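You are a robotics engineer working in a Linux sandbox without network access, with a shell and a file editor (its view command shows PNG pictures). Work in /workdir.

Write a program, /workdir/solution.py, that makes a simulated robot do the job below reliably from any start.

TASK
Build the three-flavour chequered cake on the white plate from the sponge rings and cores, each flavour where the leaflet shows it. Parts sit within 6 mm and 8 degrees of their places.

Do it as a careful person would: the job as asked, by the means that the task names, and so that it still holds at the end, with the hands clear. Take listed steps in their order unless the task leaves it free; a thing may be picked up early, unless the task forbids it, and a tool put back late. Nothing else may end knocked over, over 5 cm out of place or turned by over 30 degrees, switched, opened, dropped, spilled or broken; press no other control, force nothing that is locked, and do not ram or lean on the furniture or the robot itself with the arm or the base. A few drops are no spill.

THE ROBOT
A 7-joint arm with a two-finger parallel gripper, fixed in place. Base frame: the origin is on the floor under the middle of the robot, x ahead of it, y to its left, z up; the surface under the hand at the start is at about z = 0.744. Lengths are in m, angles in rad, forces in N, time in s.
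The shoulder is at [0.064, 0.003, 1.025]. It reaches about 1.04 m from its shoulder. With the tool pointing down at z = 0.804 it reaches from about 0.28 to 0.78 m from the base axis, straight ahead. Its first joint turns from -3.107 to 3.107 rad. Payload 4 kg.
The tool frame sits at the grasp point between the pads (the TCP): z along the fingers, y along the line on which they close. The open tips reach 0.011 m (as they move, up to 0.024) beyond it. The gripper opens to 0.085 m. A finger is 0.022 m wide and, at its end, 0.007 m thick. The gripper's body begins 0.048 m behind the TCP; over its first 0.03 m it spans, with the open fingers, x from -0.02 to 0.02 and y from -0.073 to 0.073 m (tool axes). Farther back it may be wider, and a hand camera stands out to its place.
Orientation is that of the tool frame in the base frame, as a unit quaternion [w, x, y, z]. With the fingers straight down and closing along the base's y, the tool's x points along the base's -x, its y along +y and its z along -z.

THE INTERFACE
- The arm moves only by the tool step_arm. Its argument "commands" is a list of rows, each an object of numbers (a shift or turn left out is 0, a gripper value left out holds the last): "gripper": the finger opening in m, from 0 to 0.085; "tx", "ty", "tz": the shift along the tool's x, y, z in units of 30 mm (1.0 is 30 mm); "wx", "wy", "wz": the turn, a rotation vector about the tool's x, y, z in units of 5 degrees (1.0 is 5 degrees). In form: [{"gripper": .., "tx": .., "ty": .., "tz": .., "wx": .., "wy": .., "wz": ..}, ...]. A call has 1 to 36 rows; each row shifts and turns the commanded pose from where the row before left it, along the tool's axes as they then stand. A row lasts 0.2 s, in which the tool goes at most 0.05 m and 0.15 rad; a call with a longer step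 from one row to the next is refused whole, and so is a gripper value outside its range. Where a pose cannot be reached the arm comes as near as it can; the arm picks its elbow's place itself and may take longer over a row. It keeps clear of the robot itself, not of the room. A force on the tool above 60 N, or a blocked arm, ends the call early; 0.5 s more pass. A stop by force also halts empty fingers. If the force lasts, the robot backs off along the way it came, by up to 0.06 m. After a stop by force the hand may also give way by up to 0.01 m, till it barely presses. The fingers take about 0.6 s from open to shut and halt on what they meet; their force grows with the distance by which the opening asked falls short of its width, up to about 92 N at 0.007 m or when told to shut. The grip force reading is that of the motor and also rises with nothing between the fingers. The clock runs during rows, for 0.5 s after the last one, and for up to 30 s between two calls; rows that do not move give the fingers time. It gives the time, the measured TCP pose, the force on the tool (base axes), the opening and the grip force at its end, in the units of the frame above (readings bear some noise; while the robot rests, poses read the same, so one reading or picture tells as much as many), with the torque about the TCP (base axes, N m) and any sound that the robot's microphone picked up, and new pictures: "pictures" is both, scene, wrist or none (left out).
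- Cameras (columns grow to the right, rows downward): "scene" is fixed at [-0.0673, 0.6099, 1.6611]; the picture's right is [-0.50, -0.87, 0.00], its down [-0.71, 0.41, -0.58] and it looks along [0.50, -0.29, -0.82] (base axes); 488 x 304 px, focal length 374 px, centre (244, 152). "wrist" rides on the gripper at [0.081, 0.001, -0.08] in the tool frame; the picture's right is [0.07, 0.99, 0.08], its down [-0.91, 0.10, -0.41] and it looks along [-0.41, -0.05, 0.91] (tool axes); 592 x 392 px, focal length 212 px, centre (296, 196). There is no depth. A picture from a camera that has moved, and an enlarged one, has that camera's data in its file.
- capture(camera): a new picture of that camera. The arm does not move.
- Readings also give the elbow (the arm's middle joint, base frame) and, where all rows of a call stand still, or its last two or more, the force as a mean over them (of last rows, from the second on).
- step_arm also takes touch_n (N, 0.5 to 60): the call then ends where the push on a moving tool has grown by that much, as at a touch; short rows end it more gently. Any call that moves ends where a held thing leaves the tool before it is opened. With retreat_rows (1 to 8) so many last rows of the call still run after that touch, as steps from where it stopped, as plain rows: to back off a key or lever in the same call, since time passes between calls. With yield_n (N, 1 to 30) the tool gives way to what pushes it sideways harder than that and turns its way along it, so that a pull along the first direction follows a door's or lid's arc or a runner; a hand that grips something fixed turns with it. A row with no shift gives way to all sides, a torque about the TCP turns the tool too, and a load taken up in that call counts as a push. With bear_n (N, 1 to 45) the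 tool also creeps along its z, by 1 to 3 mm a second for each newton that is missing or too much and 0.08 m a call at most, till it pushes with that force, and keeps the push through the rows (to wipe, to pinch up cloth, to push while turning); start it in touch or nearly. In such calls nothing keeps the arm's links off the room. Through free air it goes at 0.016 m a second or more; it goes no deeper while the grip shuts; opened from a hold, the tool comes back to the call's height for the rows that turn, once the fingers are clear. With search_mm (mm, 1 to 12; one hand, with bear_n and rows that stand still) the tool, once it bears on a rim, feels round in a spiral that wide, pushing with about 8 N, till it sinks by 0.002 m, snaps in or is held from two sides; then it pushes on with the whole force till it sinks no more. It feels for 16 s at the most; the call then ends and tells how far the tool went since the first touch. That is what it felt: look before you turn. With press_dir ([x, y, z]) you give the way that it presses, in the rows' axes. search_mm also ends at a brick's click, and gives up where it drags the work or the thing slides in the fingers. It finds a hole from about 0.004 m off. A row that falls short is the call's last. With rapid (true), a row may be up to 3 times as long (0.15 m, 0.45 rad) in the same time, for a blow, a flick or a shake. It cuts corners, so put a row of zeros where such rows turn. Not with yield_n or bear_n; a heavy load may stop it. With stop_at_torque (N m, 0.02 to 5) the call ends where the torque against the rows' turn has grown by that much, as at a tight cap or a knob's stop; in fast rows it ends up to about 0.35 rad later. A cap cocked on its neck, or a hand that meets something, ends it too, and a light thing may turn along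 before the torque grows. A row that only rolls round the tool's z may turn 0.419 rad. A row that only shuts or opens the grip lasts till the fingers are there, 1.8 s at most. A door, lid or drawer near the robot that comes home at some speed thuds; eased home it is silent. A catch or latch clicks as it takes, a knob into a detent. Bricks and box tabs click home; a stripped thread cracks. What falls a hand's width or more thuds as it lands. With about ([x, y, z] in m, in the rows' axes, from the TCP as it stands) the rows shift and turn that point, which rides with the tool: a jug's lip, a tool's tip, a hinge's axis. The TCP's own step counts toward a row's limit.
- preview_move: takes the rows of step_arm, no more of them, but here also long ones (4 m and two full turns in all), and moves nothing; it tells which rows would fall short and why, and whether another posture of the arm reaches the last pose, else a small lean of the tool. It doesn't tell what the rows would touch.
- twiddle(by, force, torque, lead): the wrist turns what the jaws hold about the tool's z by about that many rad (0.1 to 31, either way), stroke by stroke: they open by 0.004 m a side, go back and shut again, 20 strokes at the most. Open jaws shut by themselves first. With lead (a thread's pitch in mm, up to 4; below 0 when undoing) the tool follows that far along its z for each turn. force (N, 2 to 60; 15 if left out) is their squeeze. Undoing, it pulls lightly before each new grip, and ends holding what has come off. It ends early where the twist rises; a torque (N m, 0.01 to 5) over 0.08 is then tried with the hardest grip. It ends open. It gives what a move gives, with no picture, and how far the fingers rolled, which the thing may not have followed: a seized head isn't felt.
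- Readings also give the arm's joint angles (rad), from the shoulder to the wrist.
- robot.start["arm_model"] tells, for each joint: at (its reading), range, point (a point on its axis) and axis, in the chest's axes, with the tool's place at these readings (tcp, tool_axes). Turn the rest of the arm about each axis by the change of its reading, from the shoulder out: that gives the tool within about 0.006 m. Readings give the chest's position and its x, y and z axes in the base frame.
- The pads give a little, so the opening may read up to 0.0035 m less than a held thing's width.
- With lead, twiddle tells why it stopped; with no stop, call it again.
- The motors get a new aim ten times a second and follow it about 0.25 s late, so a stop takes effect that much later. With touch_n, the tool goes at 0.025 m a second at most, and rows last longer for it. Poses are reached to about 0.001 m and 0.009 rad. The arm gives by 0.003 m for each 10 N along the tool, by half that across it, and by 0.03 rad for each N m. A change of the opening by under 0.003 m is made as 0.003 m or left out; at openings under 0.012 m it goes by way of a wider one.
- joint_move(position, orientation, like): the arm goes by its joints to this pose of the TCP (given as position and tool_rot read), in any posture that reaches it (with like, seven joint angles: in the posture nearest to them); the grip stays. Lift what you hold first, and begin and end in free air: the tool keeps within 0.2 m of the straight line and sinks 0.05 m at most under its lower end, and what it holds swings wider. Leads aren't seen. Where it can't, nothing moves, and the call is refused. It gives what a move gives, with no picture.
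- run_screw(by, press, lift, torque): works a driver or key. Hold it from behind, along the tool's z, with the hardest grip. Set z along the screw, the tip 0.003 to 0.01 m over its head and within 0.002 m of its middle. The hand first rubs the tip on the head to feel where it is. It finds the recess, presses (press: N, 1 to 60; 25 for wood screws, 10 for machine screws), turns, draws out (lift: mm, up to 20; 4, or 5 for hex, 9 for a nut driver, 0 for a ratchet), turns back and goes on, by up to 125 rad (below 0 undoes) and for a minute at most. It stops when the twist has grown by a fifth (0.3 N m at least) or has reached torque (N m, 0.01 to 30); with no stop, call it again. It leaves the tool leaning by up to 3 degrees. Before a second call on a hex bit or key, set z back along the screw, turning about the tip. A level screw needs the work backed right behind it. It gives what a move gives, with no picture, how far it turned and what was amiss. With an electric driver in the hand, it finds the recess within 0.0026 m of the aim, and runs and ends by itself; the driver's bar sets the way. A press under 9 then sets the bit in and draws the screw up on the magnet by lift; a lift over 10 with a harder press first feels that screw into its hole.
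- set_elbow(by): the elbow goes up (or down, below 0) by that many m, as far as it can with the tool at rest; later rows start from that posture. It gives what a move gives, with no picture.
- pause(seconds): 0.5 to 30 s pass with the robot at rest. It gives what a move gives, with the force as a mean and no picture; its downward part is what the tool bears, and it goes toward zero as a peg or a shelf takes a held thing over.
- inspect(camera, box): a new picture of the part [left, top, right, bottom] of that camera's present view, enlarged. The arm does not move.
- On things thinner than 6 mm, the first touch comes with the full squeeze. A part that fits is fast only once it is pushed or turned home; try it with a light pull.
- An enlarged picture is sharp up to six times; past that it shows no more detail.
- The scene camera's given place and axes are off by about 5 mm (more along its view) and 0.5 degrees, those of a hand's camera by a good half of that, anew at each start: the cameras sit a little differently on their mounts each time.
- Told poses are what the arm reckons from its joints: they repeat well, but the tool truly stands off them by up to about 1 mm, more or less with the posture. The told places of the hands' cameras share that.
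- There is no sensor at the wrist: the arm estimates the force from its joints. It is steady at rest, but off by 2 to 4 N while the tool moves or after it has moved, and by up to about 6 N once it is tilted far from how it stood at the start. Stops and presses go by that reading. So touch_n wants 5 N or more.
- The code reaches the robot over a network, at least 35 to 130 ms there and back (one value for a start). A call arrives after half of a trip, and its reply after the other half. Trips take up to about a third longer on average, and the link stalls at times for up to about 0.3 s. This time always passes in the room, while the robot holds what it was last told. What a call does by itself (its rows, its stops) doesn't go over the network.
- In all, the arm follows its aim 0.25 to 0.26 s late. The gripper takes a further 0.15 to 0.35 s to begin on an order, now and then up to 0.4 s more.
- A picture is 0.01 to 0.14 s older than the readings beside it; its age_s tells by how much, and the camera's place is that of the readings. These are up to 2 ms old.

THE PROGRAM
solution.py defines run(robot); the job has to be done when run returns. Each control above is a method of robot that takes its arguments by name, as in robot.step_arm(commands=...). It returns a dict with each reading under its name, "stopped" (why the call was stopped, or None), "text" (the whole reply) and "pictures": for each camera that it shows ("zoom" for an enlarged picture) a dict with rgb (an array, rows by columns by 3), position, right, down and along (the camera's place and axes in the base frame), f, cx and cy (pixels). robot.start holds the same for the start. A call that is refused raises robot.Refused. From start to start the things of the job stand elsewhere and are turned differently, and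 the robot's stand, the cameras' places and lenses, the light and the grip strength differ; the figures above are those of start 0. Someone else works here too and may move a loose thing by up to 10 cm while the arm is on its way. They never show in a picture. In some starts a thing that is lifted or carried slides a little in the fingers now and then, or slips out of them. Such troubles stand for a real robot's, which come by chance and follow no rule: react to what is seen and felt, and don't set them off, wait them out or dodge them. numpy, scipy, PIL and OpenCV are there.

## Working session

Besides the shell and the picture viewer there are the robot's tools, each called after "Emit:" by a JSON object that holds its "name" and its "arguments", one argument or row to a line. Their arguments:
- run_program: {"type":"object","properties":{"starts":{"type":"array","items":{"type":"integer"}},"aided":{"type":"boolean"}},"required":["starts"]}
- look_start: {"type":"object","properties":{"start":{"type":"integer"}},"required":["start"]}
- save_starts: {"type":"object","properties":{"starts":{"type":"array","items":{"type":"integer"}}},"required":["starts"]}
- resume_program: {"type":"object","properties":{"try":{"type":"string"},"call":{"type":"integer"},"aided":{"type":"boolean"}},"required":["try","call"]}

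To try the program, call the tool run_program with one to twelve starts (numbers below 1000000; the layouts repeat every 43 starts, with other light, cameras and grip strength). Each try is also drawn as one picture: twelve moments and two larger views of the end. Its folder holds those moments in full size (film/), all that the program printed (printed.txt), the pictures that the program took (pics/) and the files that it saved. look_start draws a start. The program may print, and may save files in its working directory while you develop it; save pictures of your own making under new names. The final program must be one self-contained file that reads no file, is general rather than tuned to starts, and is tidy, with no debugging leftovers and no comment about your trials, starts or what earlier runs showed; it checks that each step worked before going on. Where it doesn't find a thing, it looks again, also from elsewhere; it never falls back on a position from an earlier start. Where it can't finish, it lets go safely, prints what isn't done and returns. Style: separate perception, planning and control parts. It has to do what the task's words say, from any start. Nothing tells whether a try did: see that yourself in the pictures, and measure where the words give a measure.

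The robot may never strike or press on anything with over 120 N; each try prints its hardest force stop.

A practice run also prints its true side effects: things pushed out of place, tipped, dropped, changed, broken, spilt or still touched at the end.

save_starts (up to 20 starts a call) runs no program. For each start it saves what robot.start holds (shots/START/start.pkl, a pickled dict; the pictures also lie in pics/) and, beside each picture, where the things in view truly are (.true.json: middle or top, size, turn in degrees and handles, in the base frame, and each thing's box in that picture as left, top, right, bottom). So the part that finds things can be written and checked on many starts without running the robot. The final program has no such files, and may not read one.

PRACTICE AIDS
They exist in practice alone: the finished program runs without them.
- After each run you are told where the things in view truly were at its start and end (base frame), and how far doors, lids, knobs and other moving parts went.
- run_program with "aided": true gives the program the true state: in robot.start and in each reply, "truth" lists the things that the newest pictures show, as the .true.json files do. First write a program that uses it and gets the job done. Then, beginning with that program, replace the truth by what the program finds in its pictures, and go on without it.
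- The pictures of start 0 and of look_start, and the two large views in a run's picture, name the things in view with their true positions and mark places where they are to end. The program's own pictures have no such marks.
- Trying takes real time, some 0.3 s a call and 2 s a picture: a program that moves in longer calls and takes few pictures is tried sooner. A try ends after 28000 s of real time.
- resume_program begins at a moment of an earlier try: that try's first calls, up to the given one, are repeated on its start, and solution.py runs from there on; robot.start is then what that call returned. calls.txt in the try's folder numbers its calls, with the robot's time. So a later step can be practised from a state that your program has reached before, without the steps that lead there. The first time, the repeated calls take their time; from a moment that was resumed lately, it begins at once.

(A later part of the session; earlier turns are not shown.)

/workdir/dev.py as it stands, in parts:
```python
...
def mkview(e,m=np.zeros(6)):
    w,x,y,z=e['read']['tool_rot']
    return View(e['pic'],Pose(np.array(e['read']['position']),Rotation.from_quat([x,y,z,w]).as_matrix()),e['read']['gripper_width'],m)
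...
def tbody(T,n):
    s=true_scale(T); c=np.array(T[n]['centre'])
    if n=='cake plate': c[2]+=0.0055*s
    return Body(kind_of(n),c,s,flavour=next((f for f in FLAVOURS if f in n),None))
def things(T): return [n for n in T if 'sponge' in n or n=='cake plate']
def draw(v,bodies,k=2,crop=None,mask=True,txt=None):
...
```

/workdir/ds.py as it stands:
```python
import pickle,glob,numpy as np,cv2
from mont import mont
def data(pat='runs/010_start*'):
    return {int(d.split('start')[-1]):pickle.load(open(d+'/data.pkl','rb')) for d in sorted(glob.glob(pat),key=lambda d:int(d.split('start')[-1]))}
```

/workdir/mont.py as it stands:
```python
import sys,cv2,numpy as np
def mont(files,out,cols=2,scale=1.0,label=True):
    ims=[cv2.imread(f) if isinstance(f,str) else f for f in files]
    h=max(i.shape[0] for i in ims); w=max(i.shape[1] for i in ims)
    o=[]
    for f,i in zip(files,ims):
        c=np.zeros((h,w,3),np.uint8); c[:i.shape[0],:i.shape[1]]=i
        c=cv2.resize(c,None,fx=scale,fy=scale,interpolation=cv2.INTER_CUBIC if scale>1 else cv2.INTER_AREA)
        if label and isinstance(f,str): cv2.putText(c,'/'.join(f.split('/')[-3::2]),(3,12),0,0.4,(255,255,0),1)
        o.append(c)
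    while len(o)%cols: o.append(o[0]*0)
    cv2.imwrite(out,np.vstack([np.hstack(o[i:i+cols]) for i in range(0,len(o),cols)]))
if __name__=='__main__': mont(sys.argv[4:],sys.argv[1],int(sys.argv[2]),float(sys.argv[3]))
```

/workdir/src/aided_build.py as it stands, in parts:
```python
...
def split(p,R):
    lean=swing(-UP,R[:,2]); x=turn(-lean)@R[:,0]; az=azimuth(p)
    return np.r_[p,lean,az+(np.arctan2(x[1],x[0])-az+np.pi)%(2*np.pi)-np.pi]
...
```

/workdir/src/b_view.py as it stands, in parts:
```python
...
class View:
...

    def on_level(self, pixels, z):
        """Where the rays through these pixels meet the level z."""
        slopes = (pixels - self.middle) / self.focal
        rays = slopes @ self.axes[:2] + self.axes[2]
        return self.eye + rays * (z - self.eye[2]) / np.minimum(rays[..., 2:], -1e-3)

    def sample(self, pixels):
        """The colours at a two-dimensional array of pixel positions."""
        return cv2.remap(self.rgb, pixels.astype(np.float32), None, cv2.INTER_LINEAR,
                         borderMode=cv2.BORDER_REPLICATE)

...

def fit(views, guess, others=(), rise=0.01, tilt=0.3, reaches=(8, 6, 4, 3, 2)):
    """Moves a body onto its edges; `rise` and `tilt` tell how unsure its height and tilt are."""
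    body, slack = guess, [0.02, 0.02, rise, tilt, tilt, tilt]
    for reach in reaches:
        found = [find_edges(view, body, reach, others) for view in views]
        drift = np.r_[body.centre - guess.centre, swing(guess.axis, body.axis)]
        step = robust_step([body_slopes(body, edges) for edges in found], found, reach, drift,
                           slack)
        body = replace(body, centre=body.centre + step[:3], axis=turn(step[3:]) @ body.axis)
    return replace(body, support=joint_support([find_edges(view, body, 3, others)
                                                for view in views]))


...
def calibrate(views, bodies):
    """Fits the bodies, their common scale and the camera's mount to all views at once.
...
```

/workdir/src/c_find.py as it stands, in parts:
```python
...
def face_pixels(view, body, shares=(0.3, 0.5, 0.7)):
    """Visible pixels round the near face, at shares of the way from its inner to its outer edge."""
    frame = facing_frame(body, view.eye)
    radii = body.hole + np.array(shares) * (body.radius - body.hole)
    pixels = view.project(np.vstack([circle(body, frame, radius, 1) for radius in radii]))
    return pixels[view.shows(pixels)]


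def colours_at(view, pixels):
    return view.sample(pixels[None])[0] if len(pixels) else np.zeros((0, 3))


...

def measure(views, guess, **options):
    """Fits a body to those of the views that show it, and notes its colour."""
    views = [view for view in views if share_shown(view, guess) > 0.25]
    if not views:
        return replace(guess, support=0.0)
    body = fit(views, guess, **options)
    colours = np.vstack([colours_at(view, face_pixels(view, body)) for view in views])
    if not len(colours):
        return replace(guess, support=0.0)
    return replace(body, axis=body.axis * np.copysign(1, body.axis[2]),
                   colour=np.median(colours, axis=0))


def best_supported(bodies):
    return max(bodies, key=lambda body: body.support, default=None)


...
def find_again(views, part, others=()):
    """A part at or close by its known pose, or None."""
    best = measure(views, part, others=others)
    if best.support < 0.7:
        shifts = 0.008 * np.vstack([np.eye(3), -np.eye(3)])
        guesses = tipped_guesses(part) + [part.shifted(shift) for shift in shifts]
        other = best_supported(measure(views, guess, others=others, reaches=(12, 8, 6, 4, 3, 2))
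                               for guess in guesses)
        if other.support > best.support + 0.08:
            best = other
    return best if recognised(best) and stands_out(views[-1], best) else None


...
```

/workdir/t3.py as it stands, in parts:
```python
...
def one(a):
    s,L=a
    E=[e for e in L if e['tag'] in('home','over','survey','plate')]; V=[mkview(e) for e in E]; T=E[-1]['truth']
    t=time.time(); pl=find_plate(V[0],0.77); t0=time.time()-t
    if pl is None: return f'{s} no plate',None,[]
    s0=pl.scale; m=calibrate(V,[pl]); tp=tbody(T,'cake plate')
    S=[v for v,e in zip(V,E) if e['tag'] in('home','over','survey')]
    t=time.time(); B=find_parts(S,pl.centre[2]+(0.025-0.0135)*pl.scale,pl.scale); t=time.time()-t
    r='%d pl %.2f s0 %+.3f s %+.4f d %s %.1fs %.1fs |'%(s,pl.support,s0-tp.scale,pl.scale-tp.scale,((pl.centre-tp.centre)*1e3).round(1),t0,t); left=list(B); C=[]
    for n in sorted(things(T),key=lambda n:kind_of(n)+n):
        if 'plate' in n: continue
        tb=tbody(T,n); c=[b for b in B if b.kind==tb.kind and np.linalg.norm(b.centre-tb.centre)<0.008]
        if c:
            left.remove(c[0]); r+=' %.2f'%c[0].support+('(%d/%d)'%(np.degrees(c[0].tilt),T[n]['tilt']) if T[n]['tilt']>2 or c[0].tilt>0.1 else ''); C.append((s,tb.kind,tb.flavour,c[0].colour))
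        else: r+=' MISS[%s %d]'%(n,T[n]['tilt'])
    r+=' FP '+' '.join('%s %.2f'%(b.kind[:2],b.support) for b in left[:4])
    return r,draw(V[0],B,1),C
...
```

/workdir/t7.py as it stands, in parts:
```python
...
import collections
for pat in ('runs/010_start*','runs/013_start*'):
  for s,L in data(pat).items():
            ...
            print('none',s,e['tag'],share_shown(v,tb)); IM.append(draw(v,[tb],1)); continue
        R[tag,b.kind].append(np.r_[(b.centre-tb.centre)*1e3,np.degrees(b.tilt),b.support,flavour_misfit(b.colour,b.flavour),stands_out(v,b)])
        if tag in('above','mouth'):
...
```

```bash
cd /workdir && grep -h '^RES lift' runs/012_start*/printed.txt | awk '$NF>3' ; grep -h '^grip' runs/012_start9/printed.txt | cut -c1-120
```

```text
RES lift large cherry sponge ring [-1.  0. 29.] 0 lean 8.0
RES lift large cherry sponge ring [ 1.  1. 30.] 0 lean 4.0
RES lift large lemon sponge ring [ 0.  0. 30.] 0 lean 12.0
RES lift cherry sponge core [ 1.  0. 30.] 0 lean 14.0
grip 0.071 0.0713 0.2 [2.7, 0.3, 0.5] 25.0 []
grip 0.059 0.0581 0.2 [1.2, 0.7, -0.4] 37.0 []
grip 0.0247 0.0243 0.0 [1.2, -0.6, -0.9] 47.3 []
grip 0.0127 0.0119 0.0 [2.1, 0.3, -0.2] 59.2 []
grip 0.043 0.0435 1.0 [0.3, -0.2, -0.2] 69.1 []
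grip 0.051 0.0516 0.4 [0.4, 0.5, 0.9] 79.0 []
grip 0.071 0.0713 0.1 [1.5, 0.4, -1.5] 89.1 []
grip 0.059 0.0599 0.0 [2.9, -0.2, 0.4] 99.8 []
grip 0.0247 0.0243 0.1 [0.8, 0.0, 0.3] 109.9 []
grip 0.0127 0.0143 0.2 [1.4, -0.8, -0.2] 120.5 []
grip 0.043 0.0435 0.4 [0.4, -0.1, -1.7] 130.7 []
grip 0.051 0.0513 0.3 [1.6, -1.3, -0.8] 141.7 []
grip 0.071 0.0713 0.1 [1.5, 0.4, -0.5] 151.6 []
grip 0.059 0.0583 0.3 [1.6, 0.7, 0.1] 162.5 []
grip 0.0247 0.0243 0.0 [1.4, 0.2, 1.2] 172.6 []
grip 0.0127 0.0132 0.2 [1.9, 1.2, -0.8] 183.4 []
grip 0.043 0.0429 0.1 [0.6, -0.5, 1.5] 193.6 ['stopped in row 2: the held thing left the tool; the commanded pose is now
grip 0.051 0.0508 0.0 [1.1, 0.3, 0.7] 205.7 []
```

```bash
cd /workdir && export OMP_NUM_THREADS=1 OPENBLAS_NUM_THREADS=1 && python3 - <<'EOF'
s=open('src/b_view.py').read()
s=s.replace("def fit(views, guess, others=(), rise=0.01, tilt=0.3, reaches=(8, 6, 4, 3, 2)):","def fit(views, guess, others, reaches, rise, tilt):")
a=s.index("    def on_level"); b=s.index("    def sample")
s=s[:a]+s[b:]
open('src/b_view.py','w').write(s)
s=open('src/c_find.py').read()
s=s.replace("def measure(views, guess, **options):","def measure(views, guess, others=(), reach=8, rise=0.01, tilt=0.3):")
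s=s.replace("""    body = fit(views, guess, **options)
""","""    # A wide search can mistake a wall's upper edge for its lower one, so the tilt comes last.
    slid = fit(views, guess, others, (reach, 5, 3), rise, 0.001)
    body = fit(views, slid, others, (3, 2, 2), rise, tilt)
    if body.support < 0.75 and tilt > 0.1:
        body = best_supported([body, fit(views, guess, others, (reach, 6, 4, 3, 2), rise, tilt)])
""")
s=s.replace("""        other = best_supported(measure(views, guess, others=others, reaches=(12, 8, 6, 4, 3, 2))
                               for guess in guesses)
""","""        other = best_supported(measure(views, guess, others, reach=12) for guess in guesses)
""")
open('src/c_find.py','w').write(s)
s=open('t3.py').read()
s=s.replace("pl.scale,pl.scale); t=","pl.scale,pl.scale,[pl],list(KINDS)*3); t=")
open('t3.py','w').write(s)
s=open('t7.py').read()
s=s.replace("for pat in ('runs/010_start*','runs/013_start*'):","for pat in ():").replace("np.degrees(b.tilt),b.support","abs(np.degrees(b.tilt)-e['truth'][n]['tilt']),b.support")
open('t7.py','w').write(s)
EOF
python3 t7.py | grep -v wrong; time python3 t3.py
```

```text
none 0 near small lemon sponge ring 0.16666666666666666
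('above', 'core') mean [-0.2 -0.5 -1. ] sd [0.7 0.8 1.1] tilt<=6.0 sup 0.80..0.90 misfit<=7 ok 1.00
('above', 'large ring') mean [ 0.2 -0.3  0.3] sd [0.5 0.7 0.9] tilt<=0.6 sup 0.75..0.90 misfit<=3 ok 1.00
('above', 'small ring') mean [ 0.4 -0.4 -0. ] sd [0.5 0.9 1. ] tilt<=0.7 sup 0.85..0.93 misfit<=4 ok 1.00
('done', 'core') mean [-0.8 -0.3  0. ] sd [1.1 0.8 0. ] tilt<=0.0 sup 0.44..0.78 misfit<=2 ok 1.00
('done', 'large ring') mean [ 0.1 -0.5  0. ] sd [0.7 0.8 0.2] tilt<=0.3 sup 0.71..0.82 misfit<=2 ok 1.00
('done', 'small ring') mean [-0.1 -0.6  0. ] sd [0.7 0.7 0.1] tilt<=0.1 sup 0.55..0.78 misfit<=3 ok 1.00
('lift', 'core') mean [-0.7 -0.3 -0.9] sd [0.7 0.6 1.1] tilt<=5.3 sup 0.76..0.89 misfit<=9 ok 1.00
('lift', 'large ring') mean [ 0.3 -0.3  0.2] sd [0.6 0.7 0.9] tilt<=0.6 sup 0.80..0.91 misfit<=5 ok 1.00
('lift', 'small ring') mean [-0.1 -0.2 -0.3] sd [1.1 1.  1.4] tilt<=2.1 sup 0.51..0.96 misfit<=4 ok 1.00
('look', 'core') mean [-0.4 -0.4  0.2] sd [0.8 0.9 2.7] tilt<=9.5 sup 0.71..0.88 misfit<=2 ok 1.00
('look', 'large ring') mean [ 0.2 -0.4  0.6] sd [0.7 0.8 0.9] tilt<=2.0 sup 0.78..0.89 misfit<=2 ok 1.00
('look', 'small ring') mean [-0.2 -0.2  0.1] sd [0.7 0.7 1.5] tilt<=2.7 sup 0.73..0.85 misfit<=2 ok 1.00
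('mouth', 'core') mean [ 2.4 -0.1  1.8] sd [3.3 1.2 2.9] tilt<=3.6 sup 0.81..0.93 misfit<=7 ok 1.00
('mouth', 'large ring') mean [ 0.1 -0.5  0.2] sd [0.6 0.8 1. ] tilt<=0.7 sup 0.78..0.92 misfit<=3 ok 1.00
('mouth', 'small ring') mean [ 0.3 -0.3  0.1] sd [0.4 0.8 0.7] tilt<=0.7 sup 0.72..0.93 misfit<=4 ok 1.00
('near', 'core') mean [ 0.1 -0.2  0.4] sd [0.5 0.6 1. ] tilt<=3.8 sup 0.83..0.95 misfit<=3 ok 1.00
('near', 'large ring') mean [ 0.3 -0.4  0.3] sd [0.7 0.8 0.8] tilt<=0.8 sup 0.70..0.88 misfit<=3 ok 1.00
('near', 'small ring') mean [-0.1 -0.4  0.2] sd [0.6 0.7 0.8] tilt<=1.8 sup 0.74..0.88 misfit<=1 ok 1.00
('stack above', 'core') mean [0.3 0.  0. ] sd [0.2 0.2 0. ] tilt<=0.0 sup 0.58..0.71 misfit<=0 ok 1.00
('stack above', 'large ring') mean [ 0.  -0.1  0. ] sd [0.2 0.2 0. ] tilt<=0.0 sup 0.57..0.74 misfit<=0 ok 1.00
('stack above', 'small ring') mean [0.1 0.  0. ] sd [0.2 0.2 0. ] tilt<=0.0 sup 0.68..0.78 misfit<=0 ok 1.00
('stack mouth', 'core') mean [0.4 0.1 0. ] sd [0.3 0.2 0. ] tilt<=0.0 sup 0.61..0.71 misfit<=0 ok 1.00
('stack mouth', 'large ring') mean [0.1 0.1 0. ] sd [0.2 0.2 0. ] tilt<=0.0 sup 0.46..0.75 misfit<=0 ok 0.58
('stack mouth', 'small ring') mean [ 0.3  0.1 -0. ] sd [0.3 0.2 0. ] tilt<=0.0 sup 0.70..0.78 misfit<=0 ok 1.00
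0 pl 0.99 s0 +0.017 s -0.0044 d [-0.4  0.2  4.7] 0.5s 19.9s | 0.92 0.94 MISS[lemon sponge core 0] 0.89 0.88 0.86 0.82 0.88 0.91 FP co 0.74
1 pl 0.99 s0 -0.003 s -0.0034 d [ 0.4 -0.1 -0.2] 0.4s 3.4s | 0.81 0.83 0.85 0.88 0.80 0.88 0.85 0.83 0.82 FP 
3 pl 0.99 s0 -0.002 s -0.0022 d [-0.4  0.6  3. ] 0.4s 20.4s | 0.91(26/26) 0.88 0.85 0.89 0.79 0.91 0.90 0.67 0.91 FP co 0.58
5 pl 0.99 s0 -0.005 s -0.0009 d [-0.7  0.5  1.3] 0.4s 3.9s | 0.91 0.85(36/33) 0.75 0.84(10/10) 0.86 0.86 0.84 0.89(14/14) 0.85 FP 
7 pl 1.00 s0 +0.010 s -0.0054 d [-0.1  0.7  0.3] 0.4s 3.5s | 0.93(27/28) 0.93 0.75 0.91 0.83 0.89 0.90 0.85 0.86 FP 
11 pl 1.00 s0 +0.006 s -0.0025 d [ 1.  -0.6 -0.7] 0.4s 3.3s | 0.91 0.91 0.76 0.85 0.76 0.90 0.88 0.89(20/20) 0.89(21/22) FP 
12 pl 0.98 s0 +0.003 s -0.0011 d [-0.9 -0.1  1. ] 0.4s 4.0s | 0.91 0.82 0.87 0.86(11/12) 0.84 0.78 0.79 0.87(15/15) 0.77 FP 
14 pl 1.00 s0 +0.013 s +0.0014 d [ 0.5  0.2 -1.6] 0.4s 4.7s | 0.90 0.79 0.84 0.89 0.85 0.86 0.84 0.87(19/18) 0.83 FP 
16 pl 1.00 s0 +0.007 s -0.0041 d [-0.2 -1.2  5. ] 0.4s 23.2s | 0.91(44/44) 0.88 0.85 0.86 0.86 0.90 0.83 0.91 0.87 FP 
17 pl 0.99 s0 +0.040 s +0.0082 d [-0.4 -0.2 -1.5] 0.4s 7.0s | 0.82 0.72 0.82 0.83 0.65 0.81 0.79 0.77 0.67 FP 
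22 pl 0.98 s0 -0.011 s +0.0015 d [ 1.3 -0.1 -5.4] 0.4s 4.4s | 0.85 0.91 0.87 0.95(14/14) 0.82 0.86 0.90 0.85 0.84 FP 
27 pl 1.00 s0 -0.007 s +0.0014 d [ 1.3  0.2 -2.4] 0.4s 22.5s | 0.93 0.93 0.68(78/39) 0.88 0.84 0.88 0.87 0.83 0.83 FP 
2 pl 0.99 s0 -0.001 s -0.0013 d [0.1 0.3 0.6] 0.4s 7.0s | 0.88 0.84 0.79 0.89 0.86 MISS[large lemon sponge ring 0] 0.84 0.88 0.85 FP la 0.88
4 pl 1.00 s0 -0.013 s +0.0012 d [ 0.3 -0.4  1.5] 0.4s 10.2s | 0.82 0.74 0.81 0.81 0.70 0.79 0.75 0.83 0.78 FP 
6 pl 1.00 s0 +0.008 s +0.0002 d [ 0.4 -0.3  0.3] 0.4s 36.5s | 0.80 0.88(26/25) 0.87 0.92(11/12) 0.83 0.87 0.81 0.83 0.87 FP sm 0.56 co 0.56 co 0.56
8 pl 0.99 s0 -0.012 s -0.0005 d [-0.2  0.1  2.3] 0.4s 7.4s | 0.88 0.86 0.87 0.92(13/13) 0.85 0.88 0.83 0.82 0.87 FP co 0.63
13 pl 0.99 s0 -0.004 s -0.0005 d [ 0.3 -1.1  1.5] 0.4s 8.8s | 0.93(26/27) 0.88 0.89 0.93(13/14) 0.74 0.88 0.77 0.77 0.79 FP 
15 pl 0.99 s0 -0.021 s +0.0050 d [ 0.1 -0.6  1.8] 0.4s 6.5s | 0.80(6/0) 0.82(8/0) 0.89(30/30) 0.80 0.80 0.81 0.77 0.71 0.74 FP 
23 pl 1.00 s0 +0.024 s +0.0023 d [0.2 0.7 1.2] 0.4s 6.7s | 0.91 0.90 0.94 0.89 0.86 0.88 0.80 0.89 0.91(22/23) FP 
46 pl 0.99 s0 -0.005 s +0.0029 d [0.2 0.4 0.7] 0.4s 6.9s | 0.87(34/35) 0.83 0.80 0.82 0.85 0.87 0.79 0.81 0.72 FP co 0.60
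50 pl 1.00 s0 +0.012 s +0.0012 d [-0.3  0.8  1. ] 0.4s 42.2s | 0.97(35/36) 0.67 0.76 0.84 0.81 0.85 0.84 0.75 0.78 FP co 0.56
54 pl 0.99 s0 +0.017 s +0.0015 d [0.1 0.5 0.7] 0.4s 6.6s | 0.88 0.91 0.79 0.84 0.77 0.91 0.87 0.89(20/20) 0.91(21/22) FP 
57 pl 1.00 s0 +0.016 s +0.0029 d [-0.4 -0.2  1. ] 0.4s 9.2s | 0.88 0.85 0.87 0.89 MISS[large cocoa sponge ring 0] 0.85 0.74 0.88(19/18) 0.79 FP la 0.90
70 pl 1.00 s0 -0.010 s +0.0003 d [-0.3 -0.4  0.9] 0.4s 41.7s | 0.92 0.89 0.87(46/45) 0.89 0.81 0.90 0.86 0.79 0.76 FP co 0.67 co 0.56 co 0.56
real	2m44.246s
user	5m18.268s
sys	0m1.969s
```

```bash
cd /workdir && export OMP_NUM_THREADS=1 OPENBLAS_NUM_THREADS=1 && cat > t10.py <<'EOF'
from dev import *
IM=[]
def diff(c,ref):
    r=np.log((c+12)/(ref+12)); return r.std(-1), r.mean(-1)
for s,L in data('runs/012_start*').items():
    E=[e for e in L if e['tag'].split()[0] in('over','survey','look','near')][:8]; V=[mkview(e) for e in E]; T=E[0]['truth']|E[3]['truth']
    B=[tbody(T,n) for n in things(T)]; m=calibrate(V,B); sc=B[0].scale
    D=[e for e in L if e['tag'].startswith('done')]; K=[e for e in L if e['tag'].startswith('look')]
    for i,e in enumerate(D):
        n=e['tag'][5:]; tb=replace(tbody(e['truth'],n),scale=sc)
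        ref=measure([mkview(K[i],m)],replace(tbody(K[i]['truth'],n),scale=sc)).colour
        out='%2d %-26s'%(s,n)
        for ee in ([e]+([D[i-1]] if i else [])):
            v=mkview(ee,m); c=colours_at(v,face_pixels(v,tb)); h,b=diff(c,ref)
            out+=' | hue %s light %s ok %.2f'%(np.percentile(h,[20,80]).round(2),np.percentile(b,[20,80]).round(2),(np.hypot(h,b/4)<0.12).mean())
        print(out)
        if s in (1,17) and i in(0,1,2,3,4,5): IM.append(draw(mkview(e,m),[],1))
mont(IM,'v/a.png',3,0.9)
EOF
python3 t10.py
```

```text
 0 large cherry sponge ring   | hue [0.01 0.06] light [-0.33 -0.17] ok 0.93
 0 small lemon sponge ring    | hue [0.02 0.07] light [-0.2  -0.07] ok 0.89 | hue [0.25 0.35] light [-0.89 -0.24] ok 0.00
 0 cocoa sponge core          | hue [0.01 0.04] light [0.01 0.1 ] ok 1.00 | hue [0.19 0.24] light [0.03 0.51] ok 0.02
 0 large lemon sponge ring    | hue [0.02 0.09] light [-0.2  -0.04] ok 0.85 | hue [0.1  0.39] light [-0.45 -0.03] ok 0.00
 0 small cocoa sponge ring    | hue [0.01 0.04] light [-0.16 -0.07] ok 1.00 | hue [0.1  0.27] light [-0.19  0.35] ok 0.12
 0 cherry sponge core         | hue [0.01 0.02] light [-0.07 -0.  ] ok 0.99 | hue [0.23 0.31] light [-1.63 -1.16] ok 0.00
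 0 large cocoa sponge ring    | hue [0.01 0.04] light [-0.19 -0.07] ok 1.00 | hue [0.05 0.1 ] light [0.39 0.87] ok 0.24
 0 small cherry sponge ring   | hue [0.01 0.03] light [-0.19 -0.08] ok 0.98 | hue [0.23 0.34] light [-1.76 -1.21] ok 0.00
 0 lemon sponge core          | hue [0.01 0.06] light [-0.08 -0.  ] ok 0.93 | hue [0.26 0.31] light [-1.22 -0.82] ok 0.00
 1 large cocoa sponge ring    | hue [0.01 0.04] light [-0.06  0.08] ok 1.00
 1 small lemon sponge ring    | hue [0.01 0.04] light [-0.04  0.05] ok 1.00 | hue [0.07 0.27] light [-1.42 -0.07] ok 0.00
 1 cherry sponge core         | hue [0.02 0.03] light [-0.    0.05] ok 1.00 | hue [0.22 0.27] light [-0.7 -0.3] ok 0.00
 1 large lemon sponge ring    | hue [0.01 0.04] light [-0.09  0.03] ok 1.00 | hue [0.06 0.09] light [-0.91 -0.7 ] ok 0.00
 1 small cherry sponge ring   | hue [0.01 0.04] light [-0.06  0.04] ok 1.00 | hue [0.35 0.46] light [-0.82 -0.24] ok 0.00
 1 cocoa sponge core          | hue [0.01 0.04] light [-0.02  0.05] ok 1.00 | hue [0.14 0.19] light [-0.23  0.13] ok 0.12
 1 large cherry sponge ring   | hue [0.01 0.03] light [-0.11  0.03] ok 1.00 | hue [0.29 0.32] light [-0.64  0.08] ok 0.00
 1 small cocoa sponge ring    | hue [0.02 0.03] light [-0.01  0.07] ok 1.00 | hue [0.11 0.2 ] light [-0.23  0.4 ] ok 0.15
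 1 lemon sponge core          | hue [0.01 0.03] light [-0.1  -0.04] ok 0.99 | hue [0.06 0.13] light [-1.6  -1.29] ok 0.00
 9 large cocoa sponge ring    | hue [0.01 0.03] light [-0.08  0.04] ok 1.00
 9 small lemon sponge ring    | hue [0.01 0.08] light [-0.18 -0.07] ok 0.92 | hue [0.12 0.22] light [-1.66 -0.08] ok 0.00
 9 cherry sponge core         | hue [0.01 0.02] light [-0.14 -0.08] ok 1.00 | hue [0.18 0.43] light [-0.98 -0.42] ok 0.00
 9 large lemon sponge ring    | hue [0.02 0.08] light [-0.02  0.12] ok 0.97 | hue [0.11 0.17] light [-0.99 -0.62] ok 0.00
 9 small cherry sponge ring   | hue [0.02 0.05] light [-0.07  0.  ] ok 1.00 | hue [0.33 0.51] light [-0.82 -0.16] ok 0.03
 9 cocoa sponge core          | hue [0.01 0.04] light [-0.03  0.03] ok 0.99 | hue [0.13 0.19] light [-0.45  0.03] ok 0.08
 9 large cherry sponge ring   | hue [0.01 0.06] light [-0.16 -0.04] ok 0.99 | hue [0.26 0.35] light [-0.52  0.22] ok 0.00
 9 small cocoa sponge ring    | hue [0.01 0.04] light [-0.13  0.  ] ok 0.99 | hue [0.14 0.22] light [-0.32  0.33] ok 0.12
 9 lemon sponge core          | hue [0.03 0.07] light [-0.01  0.04] ok 0.99 | hue [0.07 0.14] light [-1.82 -1.38] ok 0.00
17 large cherry sponge ring   | hue [0.04 0.07] light [0.15 0.22] ok 1.00
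17 small lemon sponge ring    | hue [0.01 0.04] light [0.03 0.08] ok 0.99 | hue [0.09 0.32] light [-1.08 -0.22] ok 0.30
17 cocoa sponge core          | hue [0.01 0.02] light [0.05 0.09] ok 1.00 | hue [0.15 0.26] light [-0.2   0.22] ok 0.00
17 large lemon sponge ring    | hue [0.01 0.04] light [-0.    0.07] ok 1.00 | hue [0.22 0.29] light [-0.46 -0.04] ok 0.07
17 small cocoa sponge ring    | hue [0.01 0.03] light [0.   0.06] ok 1.00 | hue [0.14 0.23] light [-0.21  0.37] ok 0.05
17 cherry sponge core         | hue [0.09 0.1 ] light [0.24 0.27] ok 0.79 | hue [0.23 0.29] light [-1.54 -1.21] ok 0.00
17 large cocoa sponge ring    | hue [0.01 0.03] light [0.03 0.08] ok 1.00 | hue [0.12 0.29] light [0.48 1.04] ok 0.03
17 small cherry sponge ring   | hue [0.07 0.09] light [0.18 0.23] ok 0.95 | hue [0.21 0.32] light [-1.63 -1.07] ok 0.00
17 lemon sponge core          | hue [0.01 0.02] light [-0.01  0.02] ok 1.00 | hue [0.28 0.35] light [-1.53 -1.05] ok 0.00
```

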